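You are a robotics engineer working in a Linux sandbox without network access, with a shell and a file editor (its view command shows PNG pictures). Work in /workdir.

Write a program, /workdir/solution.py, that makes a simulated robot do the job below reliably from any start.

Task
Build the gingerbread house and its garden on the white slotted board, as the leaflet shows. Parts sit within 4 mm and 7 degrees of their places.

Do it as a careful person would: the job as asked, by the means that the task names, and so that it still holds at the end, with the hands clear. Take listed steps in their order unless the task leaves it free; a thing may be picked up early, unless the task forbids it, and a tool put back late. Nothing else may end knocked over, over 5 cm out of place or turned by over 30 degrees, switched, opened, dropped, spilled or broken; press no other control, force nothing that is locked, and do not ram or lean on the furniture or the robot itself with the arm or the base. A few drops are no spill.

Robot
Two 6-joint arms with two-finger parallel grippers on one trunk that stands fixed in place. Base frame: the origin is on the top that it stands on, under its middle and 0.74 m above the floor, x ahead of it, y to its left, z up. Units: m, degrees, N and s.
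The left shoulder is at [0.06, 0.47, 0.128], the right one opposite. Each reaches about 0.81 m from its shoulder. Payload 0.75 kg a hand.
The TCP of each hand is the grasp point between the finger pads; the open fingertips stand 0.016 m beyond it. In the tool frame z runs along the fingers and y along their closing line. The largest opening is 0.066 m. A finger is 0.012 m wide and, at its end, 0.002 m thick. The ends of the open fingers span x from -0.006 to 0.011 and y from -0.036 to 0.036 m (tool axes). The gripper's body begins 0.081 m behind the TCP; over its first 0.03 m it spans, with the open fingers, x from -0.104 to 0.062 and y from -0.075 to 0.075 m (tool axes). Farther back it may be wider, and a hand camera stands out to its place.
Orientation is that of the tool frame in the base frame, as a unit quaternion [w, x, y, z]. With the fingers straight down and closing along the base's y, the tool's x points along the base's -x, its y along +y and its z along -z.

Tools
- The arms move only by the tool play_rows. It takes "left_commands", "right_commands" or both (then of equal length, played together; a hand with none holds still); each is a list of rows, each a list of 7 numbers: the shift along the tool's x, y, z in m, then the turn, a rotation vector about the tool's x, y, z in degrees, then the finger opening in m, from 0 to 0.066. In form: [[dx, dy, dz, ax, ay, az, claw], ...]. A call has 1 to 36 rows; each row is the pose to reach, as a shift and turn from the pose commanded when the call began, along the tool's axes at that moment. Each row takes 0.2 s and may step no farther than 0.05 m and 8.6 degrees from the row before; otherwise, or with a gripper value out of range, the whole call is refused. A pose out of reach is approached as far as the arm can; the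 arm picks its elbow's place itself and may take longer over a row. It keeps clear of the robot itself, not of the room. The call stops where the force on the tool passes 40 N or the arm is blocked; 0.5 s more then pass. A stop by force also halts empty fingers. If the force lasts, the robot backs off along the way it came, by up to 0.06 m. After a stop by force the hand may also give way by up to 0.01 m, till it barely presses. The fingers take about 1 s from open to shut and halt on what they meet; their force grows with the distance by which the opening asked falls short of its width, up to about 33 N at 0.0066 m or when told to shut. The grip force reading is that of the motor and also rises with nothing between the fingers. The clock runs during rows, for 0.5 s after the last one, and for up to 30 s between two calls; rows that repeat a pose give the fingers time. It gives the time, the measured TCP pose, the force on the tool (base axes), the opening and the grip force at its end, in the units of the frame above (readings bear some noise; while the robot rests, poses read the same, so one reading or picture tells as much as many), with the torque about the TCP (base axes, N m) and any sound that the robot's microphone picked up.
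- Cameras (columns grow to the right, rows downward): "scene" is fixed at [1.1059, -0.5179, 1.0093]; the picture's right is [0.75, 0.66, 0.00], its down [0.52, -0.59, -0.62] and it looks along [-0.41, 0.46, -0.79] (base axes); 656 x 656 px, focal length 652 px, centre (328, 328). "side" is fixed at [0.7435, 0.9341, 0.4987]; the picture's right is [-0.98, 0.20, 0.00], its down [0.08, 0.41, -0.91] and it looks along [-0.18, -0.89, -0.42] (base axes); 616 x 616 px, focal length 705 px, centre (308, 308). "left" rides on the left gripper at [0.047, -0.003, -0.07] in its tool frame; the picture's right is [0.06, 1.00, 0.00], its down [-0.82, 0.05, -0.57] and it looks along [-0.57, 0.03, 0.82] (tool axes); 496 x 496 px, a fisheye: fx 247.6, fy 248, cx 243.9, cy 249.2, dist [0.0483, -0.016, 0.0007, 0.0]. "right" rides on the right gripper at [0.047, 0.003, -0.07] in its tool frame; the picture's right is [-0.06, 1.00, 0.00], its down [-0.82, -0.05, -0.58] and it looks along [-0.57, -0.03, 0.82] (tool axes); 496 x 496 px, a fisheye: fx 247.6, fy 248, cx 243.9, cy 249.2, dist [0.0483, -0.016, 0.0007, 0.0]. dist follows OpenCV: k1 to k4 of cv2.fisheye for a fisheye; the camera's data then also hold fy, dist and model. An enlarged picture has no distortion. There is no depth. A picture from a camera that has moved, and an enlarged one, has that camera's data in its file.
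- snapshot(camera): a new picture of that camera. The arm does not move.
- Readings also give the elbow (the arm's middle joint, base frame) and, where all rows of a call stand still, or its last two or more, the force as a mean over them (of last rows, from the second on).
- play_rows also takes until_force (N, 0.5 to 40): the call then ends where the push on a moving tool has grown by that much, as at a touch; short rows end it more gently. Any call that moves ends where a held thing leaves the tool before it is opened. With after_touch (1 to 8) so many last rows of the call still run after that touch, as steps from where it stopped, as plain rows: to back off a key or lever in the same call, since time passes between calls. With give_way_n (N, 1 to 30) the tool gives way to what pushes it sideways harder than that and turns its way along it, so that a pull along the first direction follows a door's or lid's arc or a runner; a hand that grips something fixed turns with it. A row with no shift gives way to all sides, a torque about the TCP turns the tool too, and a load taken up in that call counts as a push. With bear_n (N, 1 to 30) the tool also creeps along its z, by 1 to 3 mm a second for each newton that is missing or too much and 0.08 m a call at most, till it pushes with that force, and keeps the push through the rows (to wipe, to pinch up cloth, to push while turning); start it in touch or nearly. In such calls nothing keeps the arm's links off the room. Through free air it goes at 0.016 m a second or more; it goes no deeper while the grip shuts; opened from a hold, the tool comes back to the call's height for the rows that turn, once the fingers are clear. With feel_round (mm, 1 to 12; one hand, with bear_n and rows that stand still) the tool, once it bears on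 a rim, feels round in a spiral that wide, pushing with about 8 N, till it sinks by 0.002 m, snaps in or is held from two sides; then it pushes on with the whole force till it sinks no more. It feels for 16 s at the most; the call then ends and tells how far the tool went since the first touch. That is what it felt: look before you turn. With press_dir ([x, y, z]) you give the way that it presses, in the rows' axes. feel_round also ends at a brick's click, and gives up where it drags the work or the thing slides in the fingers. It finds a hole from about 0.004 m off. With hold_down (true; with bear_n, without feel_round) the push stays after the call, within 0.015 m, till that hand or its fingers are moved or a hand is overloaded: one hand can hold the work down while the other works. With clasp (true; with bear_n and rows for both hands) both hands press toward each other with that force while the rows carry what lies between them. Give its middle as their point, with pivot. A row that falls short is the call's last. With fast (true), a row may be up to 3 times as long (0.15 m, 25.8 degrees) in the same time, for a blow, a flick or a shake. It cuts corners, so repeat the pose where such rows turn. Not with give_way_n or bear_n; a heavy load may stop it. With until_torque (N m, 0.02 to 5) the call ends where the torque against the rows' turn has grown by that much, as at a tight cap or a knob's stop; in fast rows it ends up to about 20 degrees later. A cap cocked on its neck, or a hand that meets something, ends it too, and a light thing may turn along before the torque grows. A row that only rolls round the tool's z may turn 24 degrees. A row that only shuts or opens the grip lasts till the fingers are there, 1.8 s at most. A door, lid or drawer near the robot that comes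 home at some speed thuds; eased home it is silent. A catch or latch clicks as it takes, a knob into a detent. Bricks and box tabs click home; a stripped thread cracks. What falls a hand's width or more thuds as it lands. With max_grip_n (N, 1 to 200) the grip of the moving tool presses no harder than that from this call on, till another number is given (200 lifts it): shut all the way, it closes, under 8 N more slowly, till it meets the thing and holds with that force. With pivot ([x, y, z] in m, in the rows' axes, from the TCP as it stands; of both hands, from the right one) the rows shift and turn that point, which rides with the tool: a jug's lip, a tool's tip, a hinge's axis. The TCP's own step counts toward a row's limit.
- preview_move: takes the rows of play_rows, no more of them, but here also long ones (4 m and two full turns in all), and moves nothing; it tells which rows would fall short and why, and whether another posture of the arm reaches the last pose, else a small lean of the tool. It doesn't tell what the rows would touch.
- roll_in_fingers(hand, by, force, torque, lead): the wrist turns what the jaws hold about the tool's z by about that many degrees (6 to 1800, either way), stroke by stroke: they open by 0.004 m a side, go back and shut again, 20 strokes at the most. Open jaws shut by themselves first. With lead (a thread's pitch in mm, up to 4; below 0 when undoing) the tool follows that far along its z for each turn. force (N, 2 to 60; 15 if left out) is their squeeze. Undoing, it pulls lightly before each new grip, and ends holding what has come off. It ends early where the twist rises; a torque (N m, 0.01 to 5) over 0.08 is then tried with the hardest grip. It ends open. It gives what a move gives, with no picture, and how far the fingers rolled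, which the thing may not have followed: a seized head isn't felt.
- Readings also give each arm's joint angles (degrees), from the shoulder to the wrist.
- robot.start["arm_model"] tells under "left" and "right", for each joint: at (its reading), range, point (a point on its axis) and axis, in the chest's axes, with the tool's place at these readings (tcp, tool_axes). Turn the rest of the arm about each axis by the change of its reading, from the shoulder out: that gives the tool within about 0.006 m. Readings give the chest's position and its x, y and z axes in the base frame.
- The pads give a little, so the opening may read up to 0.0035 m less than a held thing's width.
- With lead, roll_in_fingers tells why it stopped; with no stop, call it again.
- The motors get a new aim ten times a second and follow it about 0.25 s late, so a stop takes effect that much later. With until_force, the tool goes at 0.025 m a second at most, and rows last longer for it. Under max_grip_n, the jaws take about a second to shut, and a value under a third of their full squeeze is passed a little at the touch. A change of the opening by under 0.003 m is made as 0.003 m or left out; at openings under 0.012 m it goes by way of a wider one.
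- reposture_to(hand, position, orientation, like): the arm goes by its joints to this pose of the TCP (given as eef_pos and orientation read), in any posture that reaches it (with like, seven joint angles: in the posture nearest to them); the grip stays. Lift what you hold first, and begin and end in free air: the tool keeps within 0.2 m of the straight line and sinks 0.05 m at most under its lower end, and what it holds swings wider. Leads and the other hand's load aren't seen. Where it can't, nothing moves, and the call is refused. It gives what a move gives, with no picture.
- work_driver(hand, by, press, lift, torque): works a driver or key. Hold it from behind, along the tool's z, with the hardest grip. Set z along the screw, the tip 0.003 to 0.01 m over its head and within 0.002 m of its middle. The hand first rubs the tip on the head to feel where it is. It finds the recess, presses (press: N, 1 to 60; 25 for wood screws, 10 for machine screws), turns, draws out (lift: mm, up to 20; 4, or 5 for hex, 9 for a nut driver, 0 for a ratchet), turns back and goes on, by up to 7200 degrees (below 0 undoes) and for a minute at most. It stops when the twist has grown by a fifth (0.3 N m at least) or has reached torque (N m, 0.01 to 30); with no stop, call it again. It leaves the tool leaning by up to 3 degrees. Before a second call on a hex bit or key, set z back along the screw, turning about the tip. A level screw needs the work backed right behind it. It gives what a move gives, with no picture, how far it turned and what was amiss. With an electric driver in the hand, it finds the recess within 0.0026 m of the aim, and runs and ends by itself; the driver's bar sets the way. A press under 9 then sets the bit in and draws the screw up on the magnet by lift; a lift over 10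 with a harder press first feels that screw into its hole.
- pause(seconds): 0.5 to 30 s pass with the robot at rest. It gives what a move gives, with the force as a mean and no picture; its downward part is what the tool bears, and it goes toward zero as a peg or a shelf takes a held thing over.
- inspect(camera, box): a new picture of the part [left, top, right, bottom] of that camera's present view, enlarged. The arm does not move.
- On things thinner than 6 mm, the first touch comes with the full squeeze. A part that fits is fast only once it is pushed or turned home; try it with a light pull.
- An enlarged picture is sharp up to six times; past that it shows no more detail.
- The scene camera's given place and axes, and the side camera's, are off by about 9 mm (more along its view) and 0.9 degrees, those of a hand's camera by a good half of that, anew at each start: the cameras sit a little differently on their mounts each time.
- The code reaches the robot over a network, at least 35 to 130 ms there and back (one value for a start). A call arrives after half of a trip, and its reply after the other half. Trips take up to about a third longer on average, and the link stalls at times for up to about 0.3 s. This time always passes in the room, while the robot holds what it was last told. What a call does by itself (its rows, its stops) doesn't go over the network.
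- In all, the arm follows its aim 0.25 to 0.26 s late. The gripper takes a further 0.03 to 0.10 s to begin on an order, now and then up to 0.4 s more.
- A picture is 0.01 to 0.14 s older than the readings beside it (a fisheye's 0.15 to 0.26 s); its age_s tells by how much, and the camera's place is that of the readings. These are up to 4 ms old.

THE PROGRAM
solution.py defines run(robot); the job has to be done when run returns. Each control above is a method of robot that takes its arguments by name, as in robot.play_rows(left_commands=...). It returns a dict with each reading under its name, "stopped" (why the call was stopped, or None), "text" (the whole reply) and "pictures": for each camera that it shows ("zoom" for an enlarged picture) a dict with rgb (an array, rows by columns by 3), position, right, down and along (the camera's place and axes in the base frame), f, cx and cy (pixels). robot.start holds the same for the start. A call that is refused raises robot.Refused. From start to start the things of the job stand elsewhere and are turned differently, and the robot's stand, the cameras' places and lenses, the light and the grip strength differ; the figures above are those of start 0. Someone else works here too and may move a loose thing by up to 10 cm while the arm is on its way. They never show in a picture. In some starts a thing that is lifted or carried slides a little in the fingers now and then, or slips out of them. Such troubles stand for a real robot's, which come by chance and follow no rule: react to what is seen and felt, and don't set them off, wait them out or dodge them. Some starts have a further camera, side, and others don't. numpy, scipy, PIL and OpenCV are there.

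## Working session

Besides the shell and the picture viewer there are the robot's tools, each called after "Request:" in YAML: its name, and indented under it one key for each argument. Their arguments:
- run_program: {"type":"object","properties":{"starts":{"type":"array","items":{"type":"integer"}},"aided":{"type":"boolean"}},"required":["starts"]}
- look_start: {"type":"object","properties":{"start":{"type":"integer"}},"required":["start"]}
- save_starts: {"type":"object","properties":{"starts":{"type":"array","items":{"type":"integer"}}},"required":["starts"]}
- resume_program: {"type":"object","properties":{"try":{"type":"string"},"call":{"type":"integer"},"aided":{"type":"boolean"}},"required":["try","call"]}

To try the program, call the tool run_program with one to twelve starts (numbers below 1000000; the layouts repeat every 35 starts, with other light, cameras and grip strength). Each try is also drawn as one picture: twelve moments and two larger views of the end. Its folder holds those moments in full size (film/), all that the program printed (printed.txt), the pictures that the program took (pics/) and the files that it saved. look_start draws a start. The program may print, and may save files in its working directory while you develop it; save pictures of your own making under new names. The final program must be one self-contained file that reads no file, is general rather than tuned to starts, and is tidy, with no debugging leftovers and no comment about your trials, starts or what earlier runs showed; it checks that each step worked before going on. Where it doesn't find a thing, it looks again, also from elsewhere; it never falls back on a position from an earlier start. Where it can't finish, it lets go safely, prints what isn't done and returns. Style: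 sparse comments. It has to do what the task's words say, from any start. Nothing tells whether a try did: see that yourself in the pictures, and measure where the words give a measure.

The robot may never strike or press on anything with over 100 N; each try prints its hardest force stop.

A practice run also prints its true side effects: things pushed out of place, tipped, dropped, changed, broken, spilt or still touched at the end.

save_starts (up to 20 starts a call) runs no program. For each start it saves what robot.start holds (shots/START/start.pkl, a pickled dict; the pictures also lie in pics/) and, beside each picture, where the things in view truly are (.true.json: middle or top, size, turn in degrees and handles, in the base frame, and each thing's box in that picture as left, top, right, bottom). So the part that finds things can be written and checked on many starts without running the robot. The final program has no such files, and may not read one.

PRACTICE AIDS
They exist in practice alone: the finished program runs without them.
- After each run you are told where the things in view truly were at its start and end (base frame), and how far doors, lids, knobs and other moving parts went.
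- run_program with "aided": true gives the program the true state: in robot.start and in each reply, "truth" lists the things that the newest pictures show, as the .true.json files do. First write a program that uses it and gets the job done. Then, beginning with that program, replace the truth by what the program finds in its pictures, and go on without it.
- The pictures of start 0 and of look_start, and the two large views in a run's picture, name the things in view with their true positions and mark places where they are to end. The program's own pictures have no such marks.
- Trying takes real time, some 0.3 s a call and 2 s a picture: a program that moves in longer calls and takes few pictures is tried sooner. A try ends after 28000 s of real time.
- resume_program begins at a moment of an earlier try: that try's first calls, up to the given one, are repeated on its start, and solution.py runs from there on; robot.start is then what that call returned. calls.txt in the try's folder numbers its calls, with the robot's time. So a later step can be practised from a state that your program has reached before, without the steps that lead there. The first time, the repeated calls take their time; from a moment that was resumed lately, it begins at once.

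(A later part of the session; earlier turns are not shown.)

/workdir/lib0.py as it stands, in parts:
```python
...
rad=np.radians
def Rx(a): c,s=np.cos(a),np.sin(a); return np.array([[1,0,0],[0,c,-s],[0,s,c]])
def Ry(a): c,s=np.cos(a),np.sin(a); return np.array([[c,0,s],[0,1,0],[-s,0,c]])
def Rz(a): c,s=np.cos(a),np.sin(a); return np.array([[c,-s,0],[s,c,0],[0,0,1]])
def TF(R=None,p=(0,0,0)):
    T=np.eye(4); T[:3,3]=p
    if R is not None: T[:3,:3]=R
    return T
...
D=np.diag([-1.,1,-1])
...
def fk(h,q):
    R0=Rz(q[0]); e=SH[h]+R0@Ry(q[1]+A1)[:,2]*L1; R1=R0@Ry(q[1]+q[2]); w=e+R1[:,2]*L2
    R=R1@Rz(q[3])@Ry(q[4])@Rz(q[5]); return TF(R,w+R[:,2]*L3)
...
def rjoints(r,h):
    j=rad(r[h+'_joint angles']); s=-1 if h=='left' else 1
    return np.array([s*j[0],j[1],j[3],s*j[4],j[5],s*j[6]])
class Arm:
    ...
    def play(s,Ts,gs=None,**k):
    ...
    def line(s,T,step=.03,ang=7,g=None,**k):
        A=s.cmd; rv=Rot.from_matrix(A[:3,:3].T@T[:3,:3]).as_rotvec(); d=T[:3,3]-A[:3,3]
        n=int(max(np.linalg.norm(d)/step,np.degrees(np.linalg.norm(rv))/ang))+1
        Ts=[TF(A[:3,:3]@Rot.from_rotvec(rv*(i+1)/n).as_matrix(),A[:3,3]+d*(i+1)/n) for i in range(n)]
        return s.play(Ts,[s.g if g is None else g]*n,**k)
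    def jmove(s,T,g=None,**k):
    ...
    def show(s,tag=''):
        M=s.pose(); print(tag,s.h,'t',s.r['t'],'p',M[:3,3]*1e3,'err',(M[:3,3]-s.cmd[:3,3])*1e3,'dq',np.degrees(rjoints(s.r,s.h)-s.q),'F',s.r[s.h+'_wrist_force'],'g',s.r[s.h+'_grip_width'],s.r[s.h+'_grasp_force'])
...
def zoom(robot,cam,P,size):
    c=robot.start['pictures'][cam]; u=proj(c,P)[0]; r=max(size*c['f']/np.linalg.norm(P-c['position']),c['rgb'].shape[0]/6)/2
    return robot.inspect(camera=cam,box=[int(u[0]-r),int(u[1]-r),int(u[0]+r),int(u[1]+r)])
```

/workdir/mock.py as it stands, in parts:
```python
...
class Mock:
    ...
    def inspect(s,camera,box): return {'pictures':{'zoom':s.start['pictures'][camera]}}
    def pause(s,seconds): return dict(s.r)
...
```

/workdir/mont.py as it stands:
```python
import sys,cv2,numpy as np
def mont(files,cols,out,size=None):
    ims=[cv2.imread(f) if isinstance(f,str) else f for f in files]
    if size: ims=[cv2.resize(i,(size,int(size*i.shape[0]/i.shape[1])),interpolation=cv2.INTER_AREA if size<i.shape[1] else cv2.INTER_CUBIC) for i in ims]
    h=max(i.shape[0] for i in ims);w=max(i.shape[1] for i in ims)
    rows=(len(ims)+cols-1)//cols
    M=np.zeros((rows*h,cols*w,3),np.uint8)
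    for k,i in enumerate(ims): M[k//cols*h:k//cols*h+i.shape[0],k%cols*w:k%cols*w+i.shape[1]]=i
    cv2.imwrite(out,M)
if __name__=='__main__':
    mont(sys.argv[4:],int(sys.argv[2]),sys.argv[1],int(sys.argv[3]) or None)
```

Request:
run_program:
  starts: [0,35]
  aided: true

```text
start 0: the program ran to its end; ended at 160 s after 108 calls; force stops 0; side effects: none; picture: runs/007_start0/film.png
truly, at the start (base frame, m): slotted house board middle [0.554, 0.058, 0.01], turned -12.0 degrees; gingerbread wall middle [0.519, -0.359, 0.041], turned 94.0 degrees; gingerbread wall middle [0.446, -0.189, 0.041], turned 94.0 degrees; gingerbread gable middle [0.508, -0.217, 0.056], turned 94.0 degrees; gingerbread gable middle [0.457, -0.331, 0.056], turned 94.0 degrees; chocolate door biscuit middle [0.579, -0.379, 0.034], turned 94.0 degrees; gingerbread roof middle [0.665, -0.349, 0.026], turned 78.0 degrees; gingerbread roof middle [0.638, -0.188, 0.026], turned 94.0 degrees; gingerbread ridge middle [0.565, -0.202, 0.026], turned 94.0 degrees; gingerbread chimney middle [0.579, -0.289, 0.031], turned -156.0 degrees; notched tree biscuit middle [0.402, 0.327, 0.047], turned 78.0 degrees; pointed tree biscuit middle [0.424, 0.435, 0.047], turned 78.0 degrees; gingerbread man middle [0.519, 0.36, 0.038], turned 78.0 degrees; snowman biscuit middle [0.535, 0.438, 0.037], turned 78.0 degrees; gingerbread fence middle [0.555, 0.268, 0.027], turned 78.0 degrees; gingerbread fence middle [0.572, 0.349, 0.027], turned 78.0 degrees
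truly, at the end (base frame, m): slotted house board middle [0.555, 0.047, 0.01], turned -13.0 degrees; gingerbread wall middle [0.518, -0.36, 0.041], turned 95.0 degrees; gingerbread wall middle [0.444, -0.19, 0.041], turned 95.0 degrees; gingerbread gable middle [0.506, -0.218, 0.056], turned 95.0 degrees; gingerbread gable middle [0.456, -0.332, 0.056], turned 95.0 degrees; chocolate door biscuit middle [0.578, -0.38, 0.034], turned 95.0 degrees; gingerbread roof middle [0.664, -0.349, 0.026], turned 78.0 degrees; gingerbread roof middle [0.637, -0.188, 0.026], turned 95.0 degrees; gingerbread ridge middle [0.489, -0.507, 0.004], turned -1.0 degrees; gingerbread chimney middle [0.544, -0.548, 0.017], turned -164.0 degrees; notched tree biscuit middle [0.304, 0.295, 0.042], turned -4.0 degrees; pointed tree biscuit middle [0.321, 0.349, 0.004], turned 18.0 degrees; gingerbread man middle [0.364, 0.511, 0.004], turned -49.0 degrees; snowman biscuit middle [0.447, 0.553, 0.016], turned 173.0 degrees; gingerbread fence middle [0.504, 0.556, 0.03], turned -3.0 degrees; gingerbread fence middle [0.569, 0.348, 0.027], turned 78.0 degrees
  43.6] err [ 0.7  0.3 -0.4] dq [ 0.29  0.35 -0.55 -0.9   0.36  0.18] F [0.8, 0.7, 3.6] g 0.0219 32.4
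lifted right t 29.5 p [ 576.7 -290.9  114.8] err [ -2.3  -1.9 -20.2] dq [ 0.19  1.65  0.85 -0.81 -0.25  0.01] F [0.4, -0.3, -3.3] g 0.0219 33.1
notched tree biscuit left t 49.2 p [401.9 323.5  77.1] err [-0.1 -3.5  4.1] dq [-0.21 -0.46 -0.22 -0.6   0.07  0.49] F [-0.4, 0.1, 5.5] g 0.0068 32.6
lifted left t 50.6 p [399.3 325.5 125.8] err [-2.7 -1.5 -9.2] dq [-0.01  1.02  0.51 -0.7  -0.33  0.39] F [0.3, 0.6, -4.5] g 0.0066 33.5
pointed tree biscuit left t 69.4 p [423.4 432.2  75.2] err [-0.6 -2.8  3.2] dq [-0.11 -0.12 -0.47 -0.7   0.69  0.49] F [-3.4, 0.2, 3.0] g 0.0071 33.2
lifted left t 70.8 p [419.6 432.3 126.4] err [-4.4 -2.7 -8.6] dq [-0.11  0.82  0.76 -0.7   0.02  0.49] F [-0.5, -0.7, -4.1] g 0.007 32.9
gingerbread man left t 90.0 p [517.4 355.   62.3] err [-1.6 -5.   2.3] dq [-0.42 -0.28 -0.08 -0.7   0.15  0.38] F [-1.5, -0.3, 5.6] g 0.0071 32.8
lifted left t 91.4 p [514.7 357.  120.8] err [ -4.3  -3.  -14.2] dq [-0.22  1.06  1.09 -0.7  -0.45  0.38] F [-0.3, -0.8, -3.9] g 0.0071 32.6
snowman biscuit left t 110.8 p [535.5 437.2  61.1] err [ 0.5 -0.8  3.1] dq [ 0.15 -0.17 -0.37 -0.6   0.34  0.15] F [-0.1, 0.2, 6.4] g 0.0075 33.0
lifted left t 112.3 p [532.  437.2 121. ] err [ -3.   -0.8 -14. ] dq [ 0.15  1.11  0.95 -0.6  -0.36  0.15] F [-0.3, -0.1, -4.0] g 0.007 33.1
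gingerbread fence left t 131.5 p [553.8 267.7  44.4] err [-1.2 -0.3  4.4] dq [ 0.1  -0.1  -0.64 -0.5   1.03  0.4 ] F [-6.1, 2.0, 2.9] g 0.0066 33.1
lifted left t 133.2 p [554.5 267.5 120.9] err [ -0.5  -0.5 -14.1] dq [ 0.1   1.98 -0.76 -0.4   0.68  0.3 ] F [-1.2, -0.4, -3.3] g 0.0065 33.1
push left t 152.7 p [548.7 178.8  24.1] err [-1.3  3.8 -0.9] dq [ 0.27 -0.17  0.42  0.13  0.24 -0.1 ] F [-7.3, 5.7, 1.7] g 0.0 23.0
push left t 153.7 p [549.  168.2  24. ] err [-1.   3.2 -1. ] dq [ 0.2  -0.05  0.23  0.15  0.38 -0.08] F [-8.0, 6.0, 0.5] g 0.0 23.3
push left t 154.9 p [550.8 162.5  23.9] err [ 0.8  7.5 -1.1] dq [ 0.6  -0.08  0.23  0.24  0.57 -0.25] F [-8.3, 7.2, 1.0] g 0.0 23.4
push left t 156.2 p [555.1 160.9  24.2] err [ 5.1 15.9 -0.8] dq [ 1.48 -0.35  0.5   0.6   0.81 -0.41] F [-12.7, 12.1, 4.5] g 0.0 23.4
push left t 157.2 p [560.2 156.5  25.4] err [10.2 21.5  0.4] dq [ 2.14 -0.25  0.16  0.43  0.9  -0.07] F [-11.5, 12.2, 5.3] g 0.0 22.9
push left t 158.5 p [563.3 151.3  26.1] err [13.3 26.3  1.1] dq [ 2.78 -0.31  0.31  0.22  0.73  0.49] F [-11.8, 14.5, 6.1] g 0.0 23.0
1798217826.6189702

start 35: the program ran to its end; ended at 164 s after 108 calls; force stops 0; side effects: none; picture: runs/007_start35/film.png
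truly, at the start (base frame, m): slotted house board middle [0.554, 0.058, 0.01], turned -12.0 degrees; gingerbread wall middle [0.519, -0.359, 0.041], turned 94.0 degrees; gingerbread wall middle [0.446, -0.189, 0.041], turned 94.0 degrees; gingerbread gable middle [0.508, -0.217, 0.056], turned 94.0 degrees; gingerbread gable middle [0.457, -0.331, 0.056], turned 94.0 degrees; chocolate door biscuit middle [0.579, -0.379, 0.034], turned 94.0 degrees; gingerbread roof middle [0.665, -0.349, 0.026], turned 78.0 degrees; gingerbread roof middle [0.638, -0.188, 0.026], turned 94.0 degrees; gingerbread ridge middle [0.565, -0.202, 0.026], turned 94.0 degrees; gingerbread chimney middle [0.579, -0.289, 0.031], turned -156.0 degrees; notched tree biscuit middle [0.402, 0.327, 0.047], turned 78.0 degrees; pointed tree biscuit middle [0.424, 0.435, 0.047], turned 78.0 degrees; gingerbread man middle [0.519, 0.36, 0.038], turned 78.0 degrees; snowman biscuit middle [0.535, 0.438, 0.037], turned 78.0 degrees; gingerbread fence middle [0.555, 0.268, 0.027], turned 78.0 degrees; gingerbread fence middle [0.572, 0.349, 0.027], turned 78.0 degrees
truly, at the end (base frame, m): slotted house board middle [0.554, 0.045, 0.01], turned -12.0 degrees; gingerbread wall middle [0.519, -0.36, 0.041], turned 95.0 degrees; gingerbread wall middle [0.445, -0.189, 0.041], turned 94.0 degrees; gingerbread gable middle [0.508, -0.217, 0.056], turned 95.0 degrees; gingerbread gable middle [0.456, -0.331, 0.056], turned 95.0 degrees; chocolate door biscuit middle [0.579, -0.379, 0.034], turned 95.0 degrees; gingerbread roof middle [0.665, -0.349, 0.026], turned 78.0 degrees; gingerbread roof middle [0.638, -0.188, 0.026], turned 94.0 degrees; gingerbread ridge middle [0.478, -0.522, 0.021],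 turned 0.0 degrees; gingerbread chimney middle [0.543, -0.546, 0.017], turned -155.0 degrees; notched tree biscuit middle [0.293, 0.299, 0.042], turned -1.0 degrees; pointed tree biscuit middle [0.294, 0.399, 0.041], turned -3.0 degrees; gingerbread man middle [0.511, 0.36, 0.038], turned 78.0 degrees; snowman biscuit middle [0.518, 0.44, 0.037], turned 78.0 degrees; gingerbread fence middle [0.524, 0.555, 0.022], turned -6.0 degrees; gingerbread fence middle [0.559, 0.35, 0.027], turned 78.0 degrees
4 -289.3   44.1] err [ 1.4 -0.3  0.1] dq [ 0.19  0.35 -0.65 -1.    0.36  0.18] F [0.2, -0.4, 2.6] g 0.0221 32.3
lifted right t 29.2 p [ 576.6 -291.7  114.5] err [ -2.4  -2.7 -20.5] dq [ 0.19  1.85  0.55 -1.01  0.15  0.01] F [-0.1, -0.1, -3.0] g 0.0221 33.6
notched tree biscuit left t 50.3 p [404.3 326.7  78.5] err [ 2.3 -0.3  5.5] dq [ 0.09 -0.46 -0.52 -0.1   0.17 -0.01] F [-0.8, 0.8, 7.6] g 0.007 32.7
lifted left t 51.8 p [398.7 328.7 127.1] err [-3.3  1.7 -7.9] dq [ 0.09  0.42  1.01 -0.2  -0.53 -0.01] F [-0.5, 0.4, -4.8] g 0.0068 33.3
pointed tree biscuit left t 70.7 p [421.7 436.2  77.5] err [-2.3  1.2  5.5] dq [ 0.39 -0.32 -0.67 -0.5   1.79  1.69] F [4.3, -0.7, 2.1] g 0.0073 32.9
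lifted left t 72.1 p [418.1 437.8 127.1] err [-5.9  2.8 -7.9] dq [ 0.69  1.42 -0.14 -0.6   1.82  1.39] F [-0.4, 0.4, -4.6] g 0.007 33.2
gingerbread man left t 91.4 p [523.5 359.5  83. ] err [ 4.5 -0.5 23. ] dq [ 0.18 -2.08 -1.18 -0.5   0.85  1.48] F [4.7, -1.1, 22.1] g 0.0 25.5
lifted left t 92.9 p [511.4 362.  119.7] err [ -7.6   2.  -15.3] dq [ 0.18  1.36  0.89 -0.4   1.05  1.38] F [-0.1, 0.8, -3.7] g 0.0 24.9
snowman biscuit left t 112.9 p [532.7 441.6  59.4] err [-2.3  3.6  1.4] dq [ 0.45  0.33 -0.87 -0.2   1.84  1.55] F [1.9, 0.8, 2.3] g 0.0 23.3
lifted left t 114.3 p [530.3 441.2 121. ] err [ -4.7   3.2 -14. ] dq [ 0.45  2.11 -0.65 -0.2   2.04  1.55] F [-0.5, 0.5, -3.6] g 0.0 23.1
gingerbread fence left t 134.4 p [547.  272.9  40.6] err [-8.   4.9  0.6] dq [ 0.4  -0.5   0.76 -0.7   1.63  0.9 ] F [-3.8, 1.9, 4.7] g 0.0068 32.9
lifted left t 136.0 p [548.9 271.2 115.9] err [ -6.1   3.2 -19.1] dq [ 0.4   1.78  0.54 -0.8   1.38  0.8 ] F [-0.8, 0.6, -4.1] g 0.0065 33.3
push left t 156.3 p [539.3 181.5  20.7] err [-10.7   6.5  -4.3] dq [ 0.37 -0.77  1.62 -2.07  1.44  2.5 ] F [-6.8, 5.1, 2.1] g 0.0 26.0
push left t 157.4 p [538.9 171.2  19.8] err [-11.1   6.2  -5.2] dq [ 0.3  -0.75  1.73 -1.95  1.28  2.42] F [-6.1, 5.4, 0.6] g 0.0 25.7
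push left t 158.6 p [540.8 166.6  19. ] err [-9.2 11.6 -6. ] dq [ 0.8  -0.78  1.93 -1.96  1.37  2.45] F [-9.1, 7.1, 1.3] g 0.0 25.7
push left t 159.9 p [545.  165.3  20. ] err [-5.  20.3 -5. ] dq [ 1.68 -1.05  2.1  -1.7   1.71  2.39] F [-11.5, 12.1, 2.4] g 0.0 25.9
push left t 160.9 p [548.8 161.5  21.2] err [-1.2 26.5 -3.8] dq [ 2.34 -1.35  2.36 -1.57  1.5   2.33] F [-12.3, 15.0, 4.1] g 0.0 25.6
push left t 162.2 p [551.9 155.1  22.2] err [ 1.9 30.1 -2.8] dq [ 2.78 -1.41  2.41 -1.38  1.43  2.29] F [-10.5, 14.4, 4.8] g 0.0 26.1
1798217814.952606
```

```bash
cd /workdir; for d in $(ls -d runs/* | tail -2); do head -1 $d/printed.txt | cut -c 130-; tail -1 $d/printed.txt; done; ls $d/pics/*.png | xargs -n1 basename | tr '\n' ' '
```

```text
TC 1980', machine='x86_64') 2 /workdir/runs/007_start0 1798217609.159669
1798217826.6189702
TC 1980', machine='x86_64') 2 /workdir/runs/007_start35 1798217608.8169131
1798217814.952606
000_left.png 000_right.png 000_scene.png 000_side.png 007_right.png 010_zoom.png 012_zoom.png 025_right.png 027_zoom.png 030_zoom.png 042_left.png 045_zoom.png 047_zoom.png 060_left.png 062_zoom.png 065_zoom.png 077_left.png 080_zoom.png 082_zoom.png 094_left.png 097_zoom.png 099_zoom.png 111_left.png 114_zoom.png 116_zoom.png 132_scene.png 
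```

```bash
cd /workdir; cp -r runs/007_start0/pics geo2; P=geo2; python3 mont.py v/a.png 3 600 $P/{010,027,030,045,062,080,097,114,012}_zoom.png
```

```text
(no output)
```

View /workdir/v/a.png

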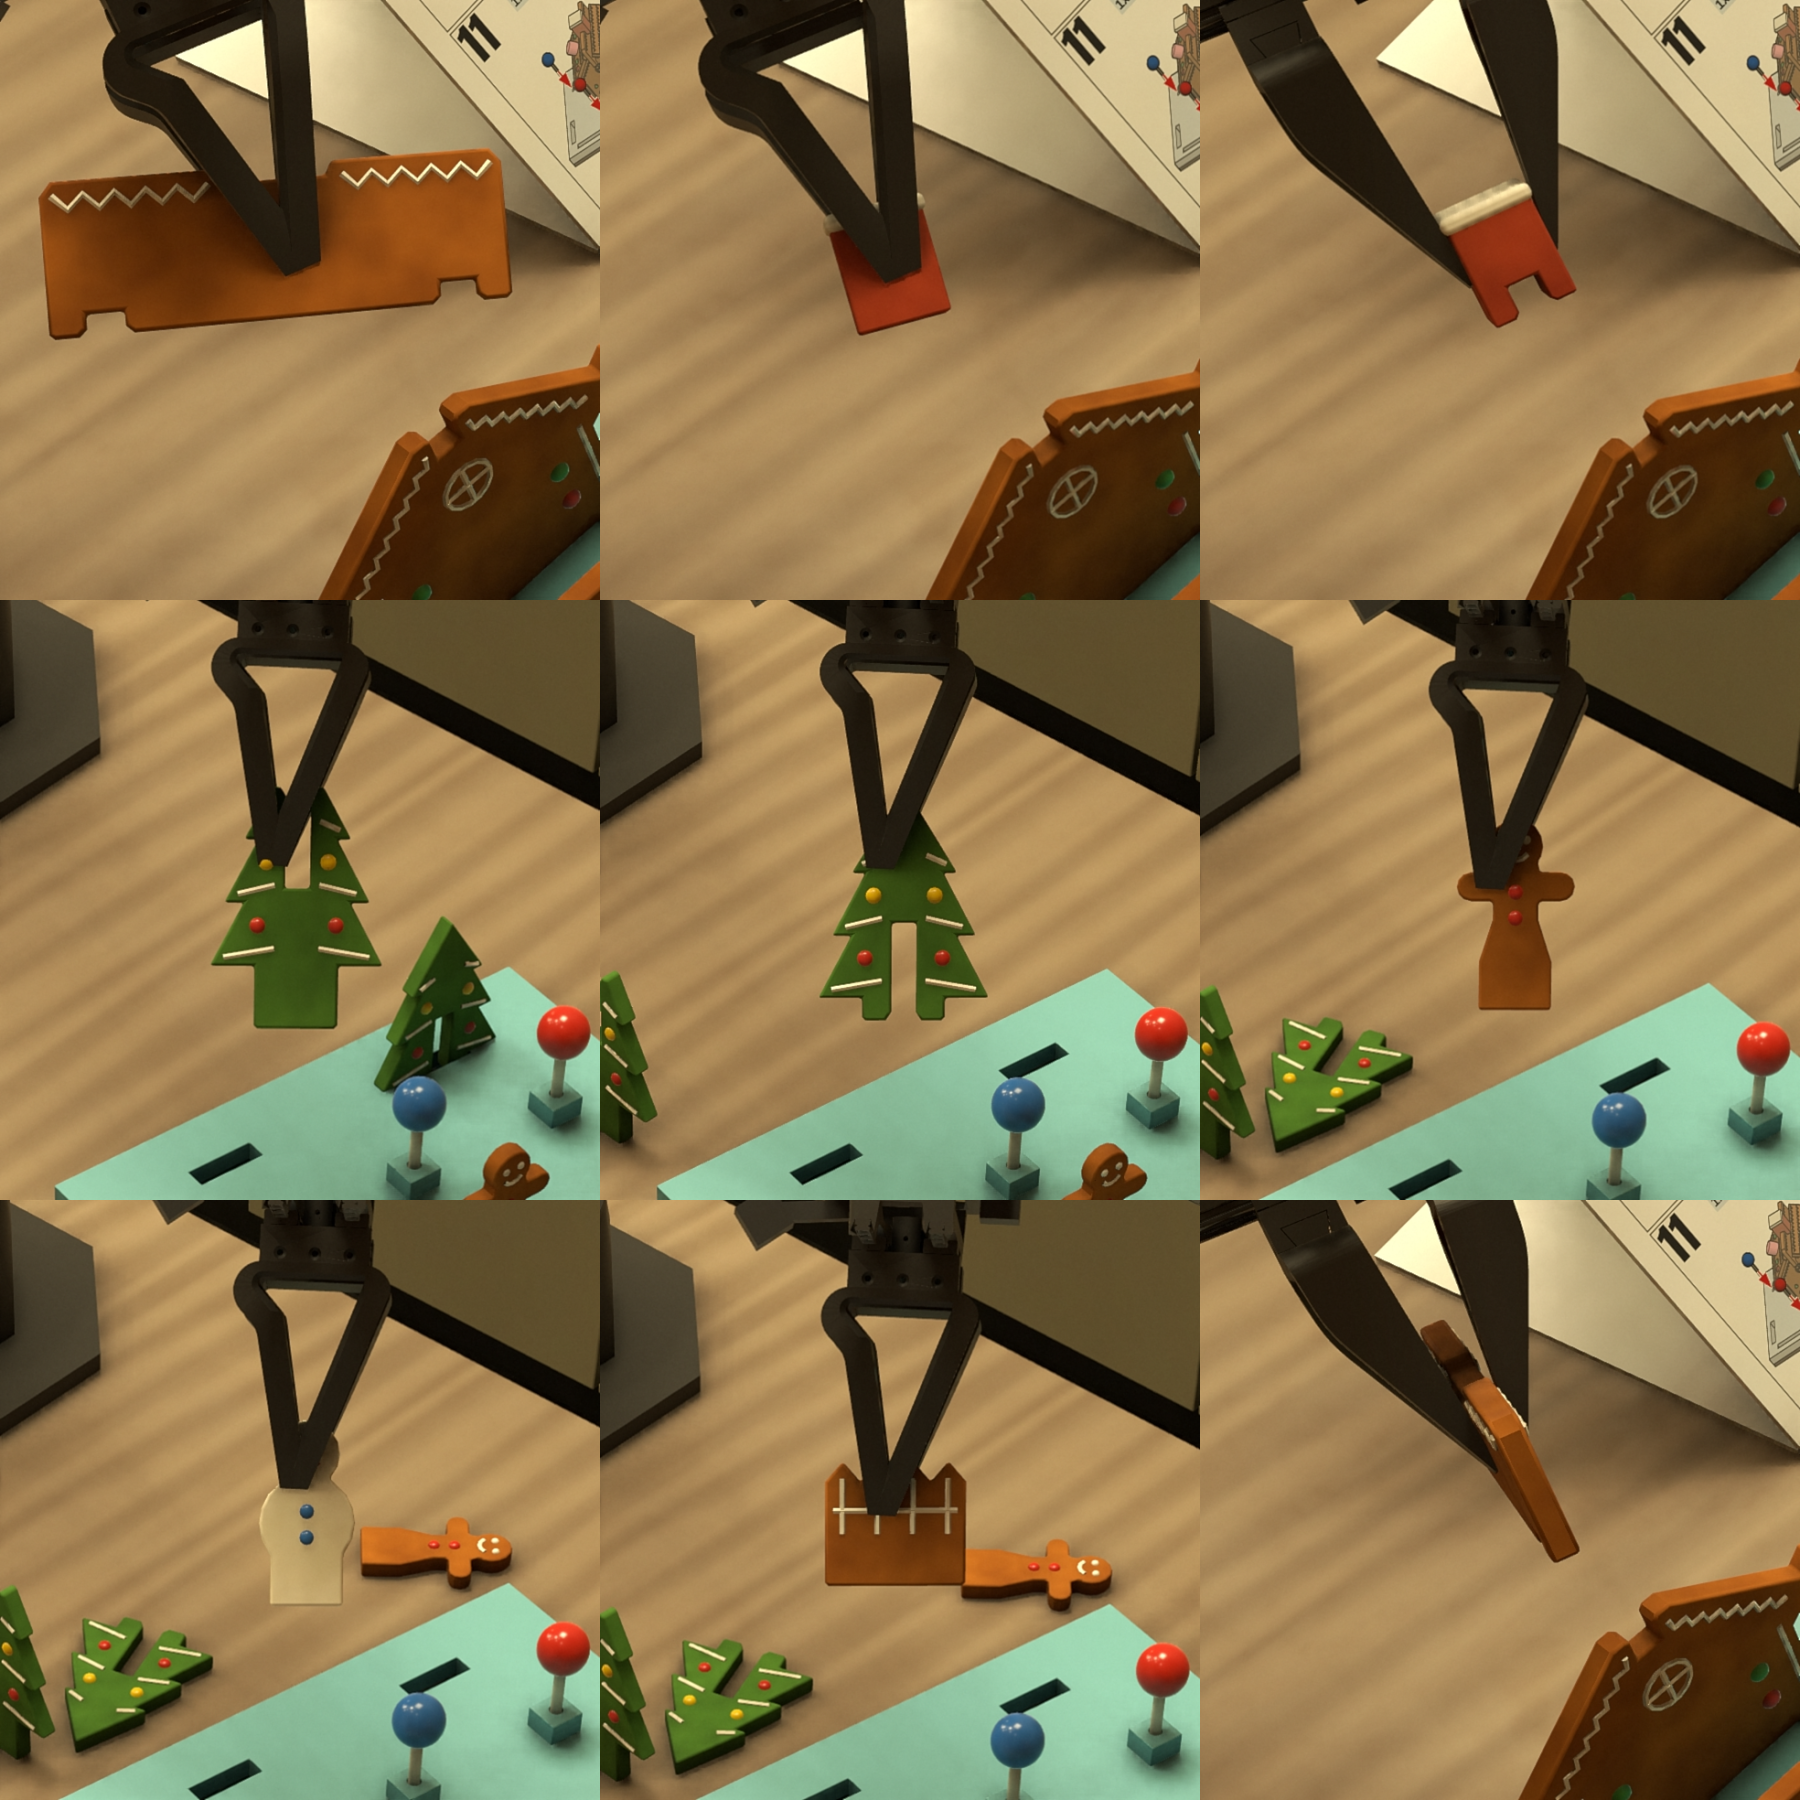

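```bash
cd /workdir; cat > rect2.py <<'E'
import cv2,numpy as np,json
from mont import mont
def load(p):
    c=json.load(open(p+'.json')); return cv2.imread(p+'.png'),c
# name,file, bottom-left px, bottom-right px (in 656 image), true length of that edge
def rect(p,a,b,L,W,Hh,S=7):
    im,c=load(p); f=c['f']; ray=lambda u:np.array([(u[0]-c['cx'])/f,(u[1]-c['cy'])/f,1])
    n=ray((328,328)); n/=np.linalg.norm(n)
    A=ray(a);A/=A@n;B=ray(b);B/=B@n; ex=B-A; d=np.linalg.norm(ex); ex/=d; ey=np.cross(ex,n); k=d/L; O=(A+B)/2
    print(p,'dist',1/k)
    xs=(np.arange(W*S)+.5)/S-W/2; ys=Hh-4-(np.arange(Hh*S)+.5)/S
    X,Y=np.meshgrid(xs,ys); P=O+k*(X[...,None]*ex+Y[...,None]*ey)
    o=cv2.remap(im,np.float32(P[...,0]/P[...,2]*f+c['cx']),np.float32(P[...,1]/P[...,2]*f+c['cy']),cv2.INTER_CUBIC)
    o=np.uint8(255*(o/255.)**.7)
    g=o.copy()
    for x in range(-W//2//5*5,W//2+1,5):
        cv2.line(g,(int((x+W/2)*S),0),(int((x+W/2)*S),Hh*S),(255,0,0) if x%10 else (255,255,0),1)
    for y in range(0,Hh,5): cv2.line(g,(0,int((Hh-4-y)*S)),(W*S,int((Hh-4-y)*S)),(255,0,0) if y%10 else (255,255,0),1)
    o=cv2.addWeighted(o,.7,g,.3,0)
    for x in range(-W//2//10*10,W//2+1,10): cv2.putText(o,str(x),(int((x+W/2)*S)-8,Hh*S-5),0,.4,(0,0,0),1)
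    for y in range(0,Hh,10): cv2.putText(o,str(y),(2,int((Hh-4-y)*S)+4),0,.4,(0,0,0),1)
    return o
k=656/560
w=rect('geo1/008_zoom',np.array([817-560,406])*k,np.array([1021-560,318])*k,60,90,112)
g=rect('geo1/025_zoom',np.array([789-560,1057-560])*k,np.array([1092-560,923-560])*k,90,140,112)
d=rect('geo1/041_zoom',np.array([857-560,1495-1120])*k,np.array([949-560,1454-1120])*k,28,40,112)
cv2.imwrite('v/a.png',np.hstack([w,g,d]))
k=656/600
r=rect('geo2/010_zoom',np.array([50,339])*k,np.array([513,296])*k,118,130,50)
c=rect('geo2/030_zoom',np.array([295,329])*k,np.array([378,291])*k,22,40,50)
f=rect('geo2/114_zoom',np.array([226,385])*k,np.array([365,385])*k,50,70,50)
a=rect('geo2/045_zoom',np.array([254,427])*k,np.array([338,428])*k,30,70,94)
b=rect('geo2/062_zoom',np.array([262,420])*k,np.array([344,420])*k,30,70,94)
m=rect('geo2/080_zoom',np.array([279,409])*k,np.array([351,410])*k,26,50,94)
s=rect('geo2/097_zoom',np.array([270,404])*k,np.array([342,405])*k,26,50,94)
cv2.imwrite('v/b.png',np.vstack([np.hstack([r,c,f]),np.hstack([a,b,m,s])]))
E
python3 rect2.py
```

```text
geo1/008_zoom dist 948.0487939225914
geo1/025_zoom dist 953.4164926258746
geo1/041_zoom dist 969.5728591189505
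geo2/010_zoom dist 1042.4819364390767
geo2/030_zoom dist 984.9576328842759
geo2/114_zoom dist 1326.3215238444964
geo2/045_zoom dist 1310.0050612394261
geo2/062_zoom dist 1330.9513716000522
geo2/080_zoom dist 1327.8272804841067
geo2/097_zoom dist 1328.017108534088
```

View /workdir/v/a.png

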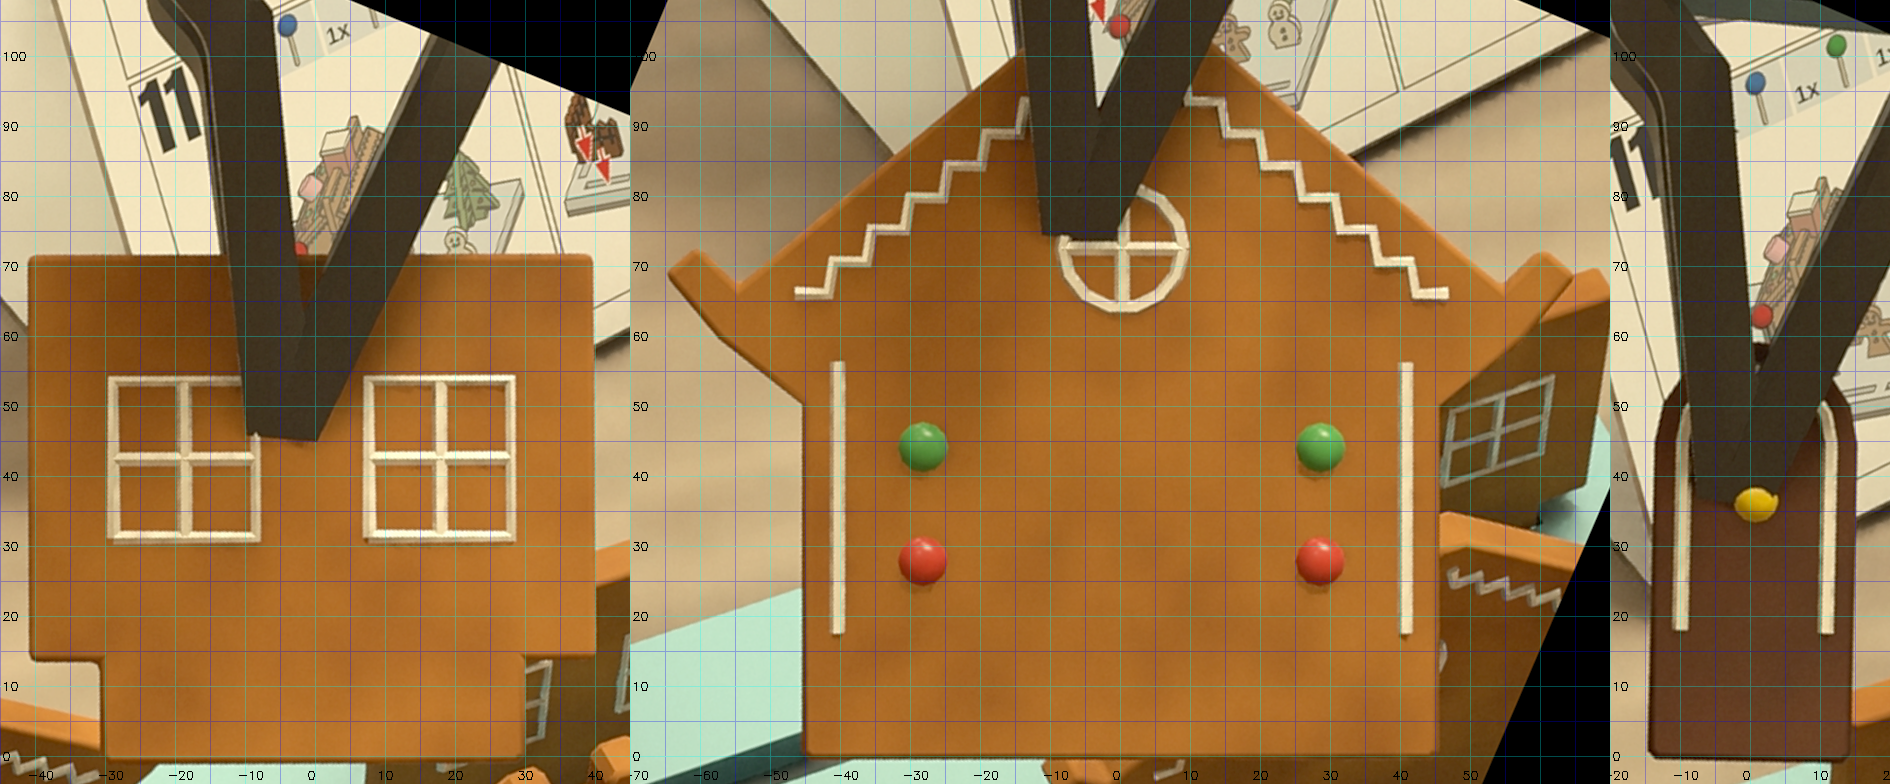

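View /workdir/v/b.png

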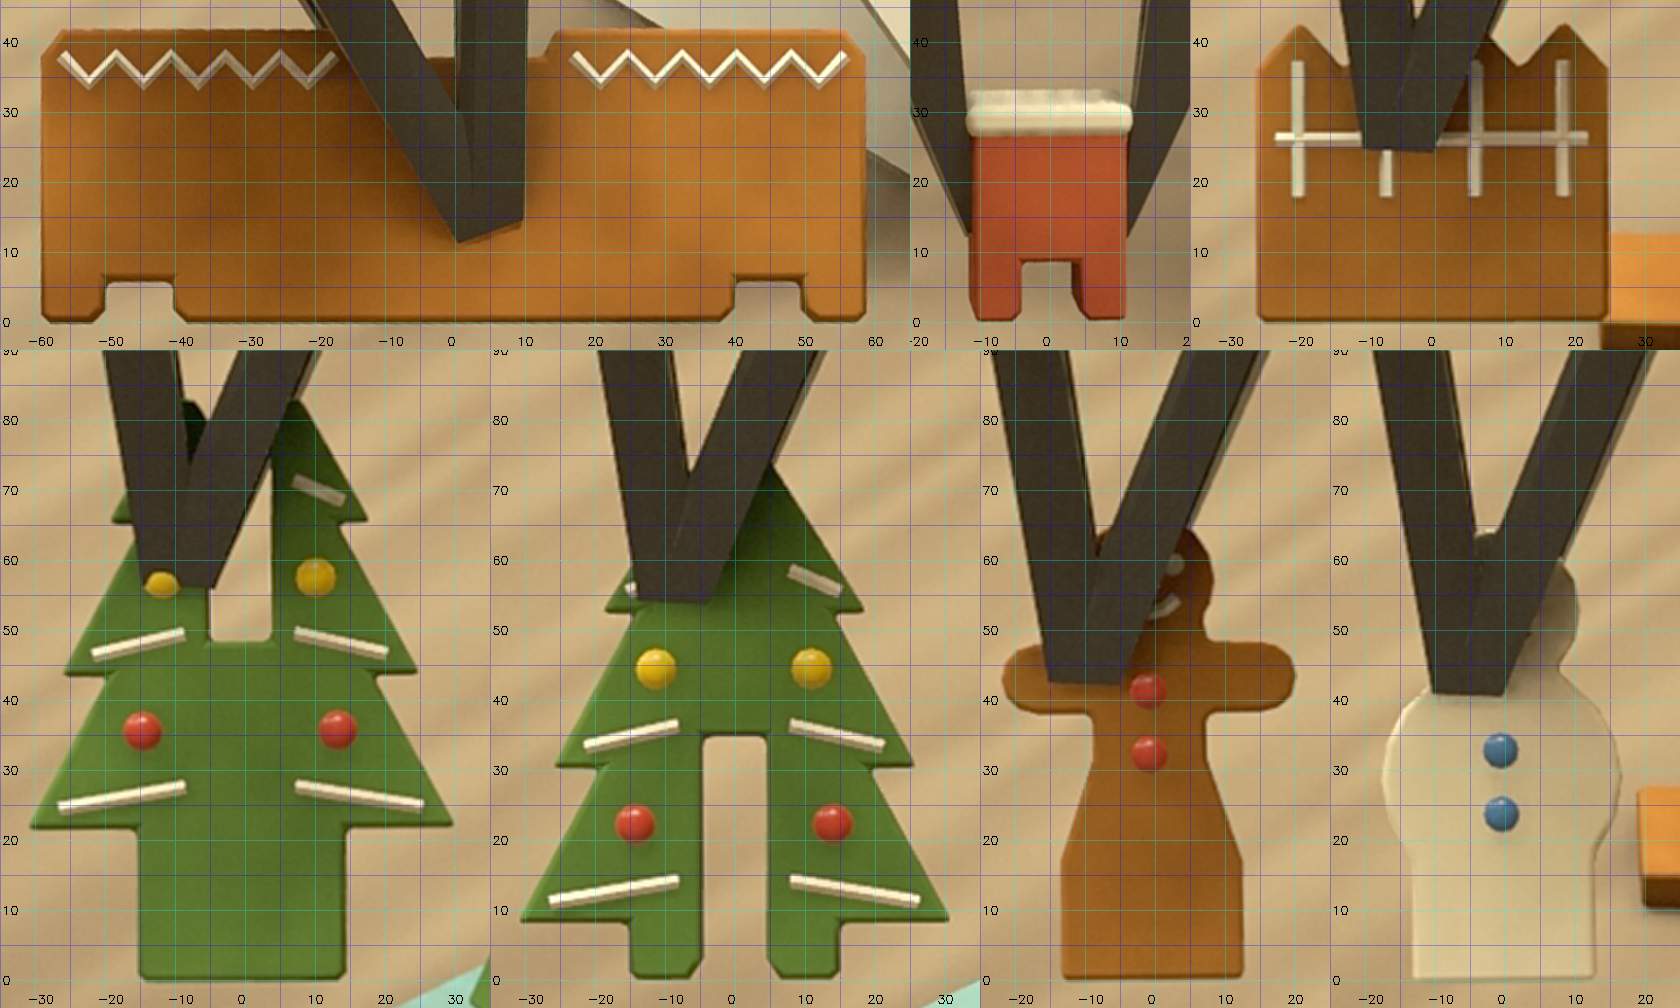

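```bash
cd /workdir
cat > e2.py <<'E'
import sys
def run(robot):
    sys.stdout=open('log.txt','w',buffering=1)
    tr=robot.start['truth']; R=Arm(robot,'right'); Lh=Arm(robot,'left')
    def get(n,k=0): return [t for t in tr if n in t['name']][k]
    cam=robot.start['pictures']['scene']['position']
    for n,k,sz in (('roof',0,.14),('roof',1,.14),('gable',1,.14)): zoom(robot,'scene',np.array(get(n,k)['centre']),sz)
    zoom(robot,'scene',np.array([.55,-.29,.02]),.42); zoom(robot,'scene',np.array([.5,.35,.02]),.36); zoom(robot,'side',np.array([.5,.35,.02]),.3)
    zoom(robot,'scene',np.array([.63,.32,.01]),.1)
    P=np.array([.47,-.33,.25]); v=cam-P; v/=np.linalg.norm(v); az=np.arctan2(v[1],v[0]); el=np.arcsin(v[2])
    for Rt,g in ((Rz(az+np.pi/2)@Rx(-el)@D,.008),(Rz(az)@Ry(-el)@D,.008),(Rz(az)@Ry(-el)@D,.066),(Rz(az+np.pi)@Ry(el)@D@Rz(rad(15)),.008)):
        R.jmove(TF(Rt,P),g=g); R.play([R.cmd]*3); zoom(robot,'scene',P-Rt[:,2]*.09,.3); R.show('pic')
    # joint friction
    data=[]
    for T in (TF(Rz(rad(90))@Ry(rad(-20))@D,[.4,-.3,.22]),TF(Rz(rad(90))@Ry(rad(-45))@D,[.47,-.02,.16])):
        R.jmove(T); q0=R.q.copy()
        for a in list(np.arange(.25,2.6,.25))+list(np.arange(2.25,-2.6,-.25))+list(np.arange(-2.25,.1,.25)):
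            q=q0+rad(a)*np.array([1,1,-1,1,1,1]); R.play([fk('right',q)]); data.append((q,R.r))
        for amp in (1.5,1.5,1.0):
            qs=[q0+rad(a*amp)*np.array([1,1,-1,1,1,1]) for a in (1,-.8,.6,-.45,.3,-.15,0)]
            R.play([fk('right',q) for q in qs]); data.append((q0,R.r)); R.show('dither')
        robot.pause(seconds=5); R.r=robot.pause(seconds=1); R.show('after pause')
    pickle.dump(data,open('fric.pkl','wb'))
    R.jmove(TF(D,[.35,-.45,.2]))
E
cat lib0.py e2.py > solution.py; python3 mock.py 0; grep -v err log.txt
```

```text
calls 97
```

Request:
run_program:
  starts: [0]
  aided: true

```text
start 0: the program crashed; ended at 6 s after 10 calls; force stops 0; side effects: none; picture: runs/008_start0/film.png
truly, at the start (base frame, m): slotted house board middle [0.554, 0.058, 0.01], turned -12.0 degrees; gingerbread wall middle [0.519, -0.359, 0.041], turned 94.0 degrees; gingerbread wall middle [0.446, -0.189, 0.041], turned 94.0 degrees; gingerbread gable middle [0.508, -0.217, 0.056], turned 94.0 degrees; gingerbread gable middle [0.457, -0.331, 0.056], turned 94.0 degrees; chocolate door biscuit middle [0.579, -0.379, 0.034], turned 94.0 degrees; gingerbread roof middle [0.665, -0.349, 0.026], turned 78.0 degrees; gingerbread roof middle [0.638, -0.188, 0.026], turned 94.0 degrees; gingerbread ridge middle [0.565, -0.202, 0.026], turned 94.0 degrees; gingerbread chimney middle [0.579, -0.289, 0.031], turned -156.0 degrees; notched tree biscuit middle [0.402, 0.327, 0.047], turned 78.0 degrees; pointed tree biscuit middle [0.424, 0.435, 0.047], turned 78.0 degrees; gingerbread man middle [0.519, 0.36, 0.038], turned 78.0 degrees; snowman biscuit middle [0.535, 0.438, 0.037], turned 78.0 degrees; gingerbread fence middle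 [0.555, 0.268, 0.027], turned 78.0 degrees; gingerbread fence middle [0.572, 0.349, 0.027], turned 78.0 degrees
truly, at the end (base frame, m): slotted house board middle [0.554, 0.058, 0.01], turned -12.0 degrees; gingerbread wall middle [0.519, -0.359, 0.041], turned 94.0 degrees; gingerbread wall middle [0.446, -0.189, 0.041], turned 94.0 degrees; gingerbread gable middle [0.508, -0.217, 0.056], turned 94.0 degrees; gingerbread gable middle [0.457, -0.331, 0.056], turned 94.0 degrees; chocolate door biscuit middle [0.579, -0.379, 0.034], turned 94.0 degrees; gingerbread roof middle [0.665, -0.349, 0.026], turned 78.0 degrees; gingerbread roof middle [0.638, -0.188, 0.026], turned 94.0 degrees; gingerbread ridge middle [0.565, -0.202, 0.026], turned 94.0 degrees; gingerbread chimney middle [0.579, -0.289, 0.031], turned -156.0 degrees; notched tree biscuit middle [0.402, 0.327, 0.047], turned 78.0 degrees; pointed tree biscuit middle [0.424, 0.435, 0.047], turned 78.0 degrees; gingerbread man middle [0.519, 0.36, 0.038], turned 78.0 degrees; snowman biscuit middle [0.535, 0.438, 0.037], turned 78.0 degrees; gingerbread fence middle [0.555, 0.268, 0.027], turned 78.0 degrees; gingerbread fence middle [0.572, 0.349, 0.027], turned 78.0 degrees
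Traceback (most recent call last):
  File "solution.py", line 88, in run
    R.jmove(TF(Rt,P),g=g); R.play([R.cmd]*3); zoom(robot,'scene',P-Rt[:,2]*.09,.3); R.show('pic')
                                              ~~~~^^^^^^^^^^^^^^^^^^^^^^^^^^^^^^^^
  File "solution.py", line 76, in zoom
    return robot.inspect(camera=cam,box=[int(u[0]-r),int(u[1]-r),int(u[0]+r),int(u[1]+r)])
           ~~~~~~~~~~~~~^^^^^^^^^^^^^^^^^^^^^^^^^^^^^^^^^^^^^^^^^^^^^^^^^^^^^^^^^^^^^^^^^^
Refused: -38 is not a number from 0 to 656
```

```bash
cd /workdir; d=$(ls -d runs/* | tail -1); cat $d/log.txt; ls $d/pics/*.png | xargs -n1 basename | tr '\n' ' '; cp -r $d/pics geo3; cp $d/fric.pkl .; python3 - <<'E'
from lib0 import *
data=pickle.load(open('fric.pkl','rb'))
for k,(q,r) in enumerate(data):
    if k%43<40 and k%2==1: print(k,np.degrees(q-data[k//43*43+41][0])[0].round(2),np.degrees(rjoints(r,'right')-q),r['right_wrist_force'])
print(np.degrees(data[41][0]),np.degrees(data[-1][0]))
E
```

```text
000_left.png 000_right.png 000_scene.png 000_side.png 001_zoom.png 002_zoom.png 003_zoom.png 004_zoom.png 005_zoom.png 006_zoom.png 007_zoom.png 1 0.5 [-0.  0. -0. -0.  0. -0.] [-0.3, 0.5, 0.6]
3 1.0 [-0.  0. -0.  0.  0. -0.] [-0.3, 0.5, 0.6]
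5 1.5 [ 0.  0. -0. -0.  0. -0.] [-0.3, 0.5, 0.6]
7 2.0 [ 0.  0. -0. -0.  0.  0.] [-0.3, 0.5, 0.6]
9 2.5 [ 0.  0. -0. -0.  0.  0.] [-0.3, 0.5, 0.6]
11 2.0 [ 0.  0. -0. -0.  0. -0.] [-0.3, 0.5, 0.6]
13 1.5 [ 0.  0. -0. -0.  0. -0.] [-0.3, 0.5, 0.6]
15 1.0 [-0.  0. -0.  0.  0. -0.] [-0.3, 0.5, 0.6]
17 0.5 [-0.  0. -0. -0.  0. -0.] [-0.3, 0.5, 0.6]
19 0.0 [-0.  0. -0. -0.  0. -0.] [-0.3, 0.5, 0.6]
21 -0.5 [-0.  0. -0. -0.  0. -0.] [-0.3, 0.5, 0.6]
23 -1.0 [-0.  0. -0. -0.  0. -0.] [-0.3, 0.5, 0.6]
25 -1.5 [-0.  0. -0.  0.  0. -0.] [-0.3, 0.5, 0.6]
27 -2.0 [-0.  0. -0. -0.  0.  0.] [-0.3, 0.5, 0.6]
29 -2.5 [-0.  0. -0. -0.  0. -0.] [-0.3, 0.5, 0.6]
31 -2.0 [-0.  0. -0. -0.  0.  0.] [-0.3, 0.5, 0.6]
33 -1.5 [-0.  0. -0. -0.  0.  0.] [-0.3, 0.5, 0.6]
35 -1.0 [-0.  0. -0.  0.  0.  0.] [-0.3, 0.5, 0.6]
37 -0.5 [-0.  0. -0. -0.  0.  0.] [-0.3, 0.5, 0.6]
39 0.0 [-0.  0. -0. -0.  0. -0.] [-0.3, 0.5, 0.6]
43 0.25 [ 0.  0. -0. -0.  0.  0.] [-0.3, 0.5, 0.6]
45 0.75 [-0.  0. -0. -0.  0.  0.] [-0.3, 0.5, 0.6]
47 1.25 [ 0. -0. -0. -0.  0.  0.] [-0.3, 0.5, 0.6]
49 1.75 [-0. -0. -0. -0.  0.  0.] [-0.3, 0.5, 0.6]
51 2.25 [-0.  0. -0. -0.  0.  0.] [-0.3, 0.5, 0.6]
53 2.25 [-0.  0. -0. -0.  0.  0.] [-0.3, 0.5, 0.6]
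55 1.75 [-0.  0. -0. -0.  0.  0.] [-0.3, 0.5, 0.6]
57 1.25 [-0.  0. -0. -0.  0.  0.] [-0.3, 0.5, 0.6]
59 0.75 [-0.  0. -0. -0.  0.  0.] [-0.3, 0.5, 0.6]
61 0.25 [-0.  0. -0. -0.  0.  0.] [-0.3, 0.5, 0.6]
63 -0.25 [ 0. -0. -0. -0.  0.  0.] [-0.3, 0.5, 0.6]
65 -0.75 [ 0. -0. -0. -0.  0.  0.] [-0.3, 0.5, 0.6]
67 -1.25 [-0.  0. -0. -0.  0.  0.] [-0.3, 0.5, 0.6]
69 -1.75 [-0.  0. -0. -0.  0.  0.] [-0.3, 0.5, 0.6]
71 -2.25 [-0.  0. -0. -0.  0.  0.] [-0.3, 0.5, 0.6]
73 -2.25 [-0.  0. -0. -0.  0.  0.] [-0.3, 0.5, 0.6]
75 -1.75 [-0.  0. -0. -0.  0.  0.] [-0.3, 0.5, 0.6]
77 -1.25 [-0.  0. -0. -0.  0.  0.] [-0.3, 0.5, 0.6]
79 -0.75 [ 0.  0. -0. -0.  0.  0.] [-0.3, 0.5, 0.6]
81 -0.25 [ 0. -0. -0. -0.  0.  0.] [-0.3, 0.5, 0.6]
[ 16.65  -0.83  94.88  19.4   80.55 -75.65] [ 36.99  33.7   64.55  41.49  58.5  -67.99]cp: cannot stat 'runs/008_start0/fric.pkl': No such file or directory
```

```bash
cd /workdir; rm -rf geo3 fric.pkl; python3 - <<'E'
s=open('lib0.py').read()
s=s.replace("    return robot.inspect(camera=cam,box","    u=np.clip(u,r,c['rgb'].shape[0]-r)\n    return robot.inspect(camera=cam,box")
open('lib0.py','w').write(s)
s=open('e2.py').read().replace("[.47,-.33,.25]","[.5,-.25,.2]")
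open('e2.py','w').write(s)
E
cat lib0.py e2.py > solution.py; python3 mock.py 0; grep -v err log.txt; rm fric.pkl
```

```text
calls 97
```

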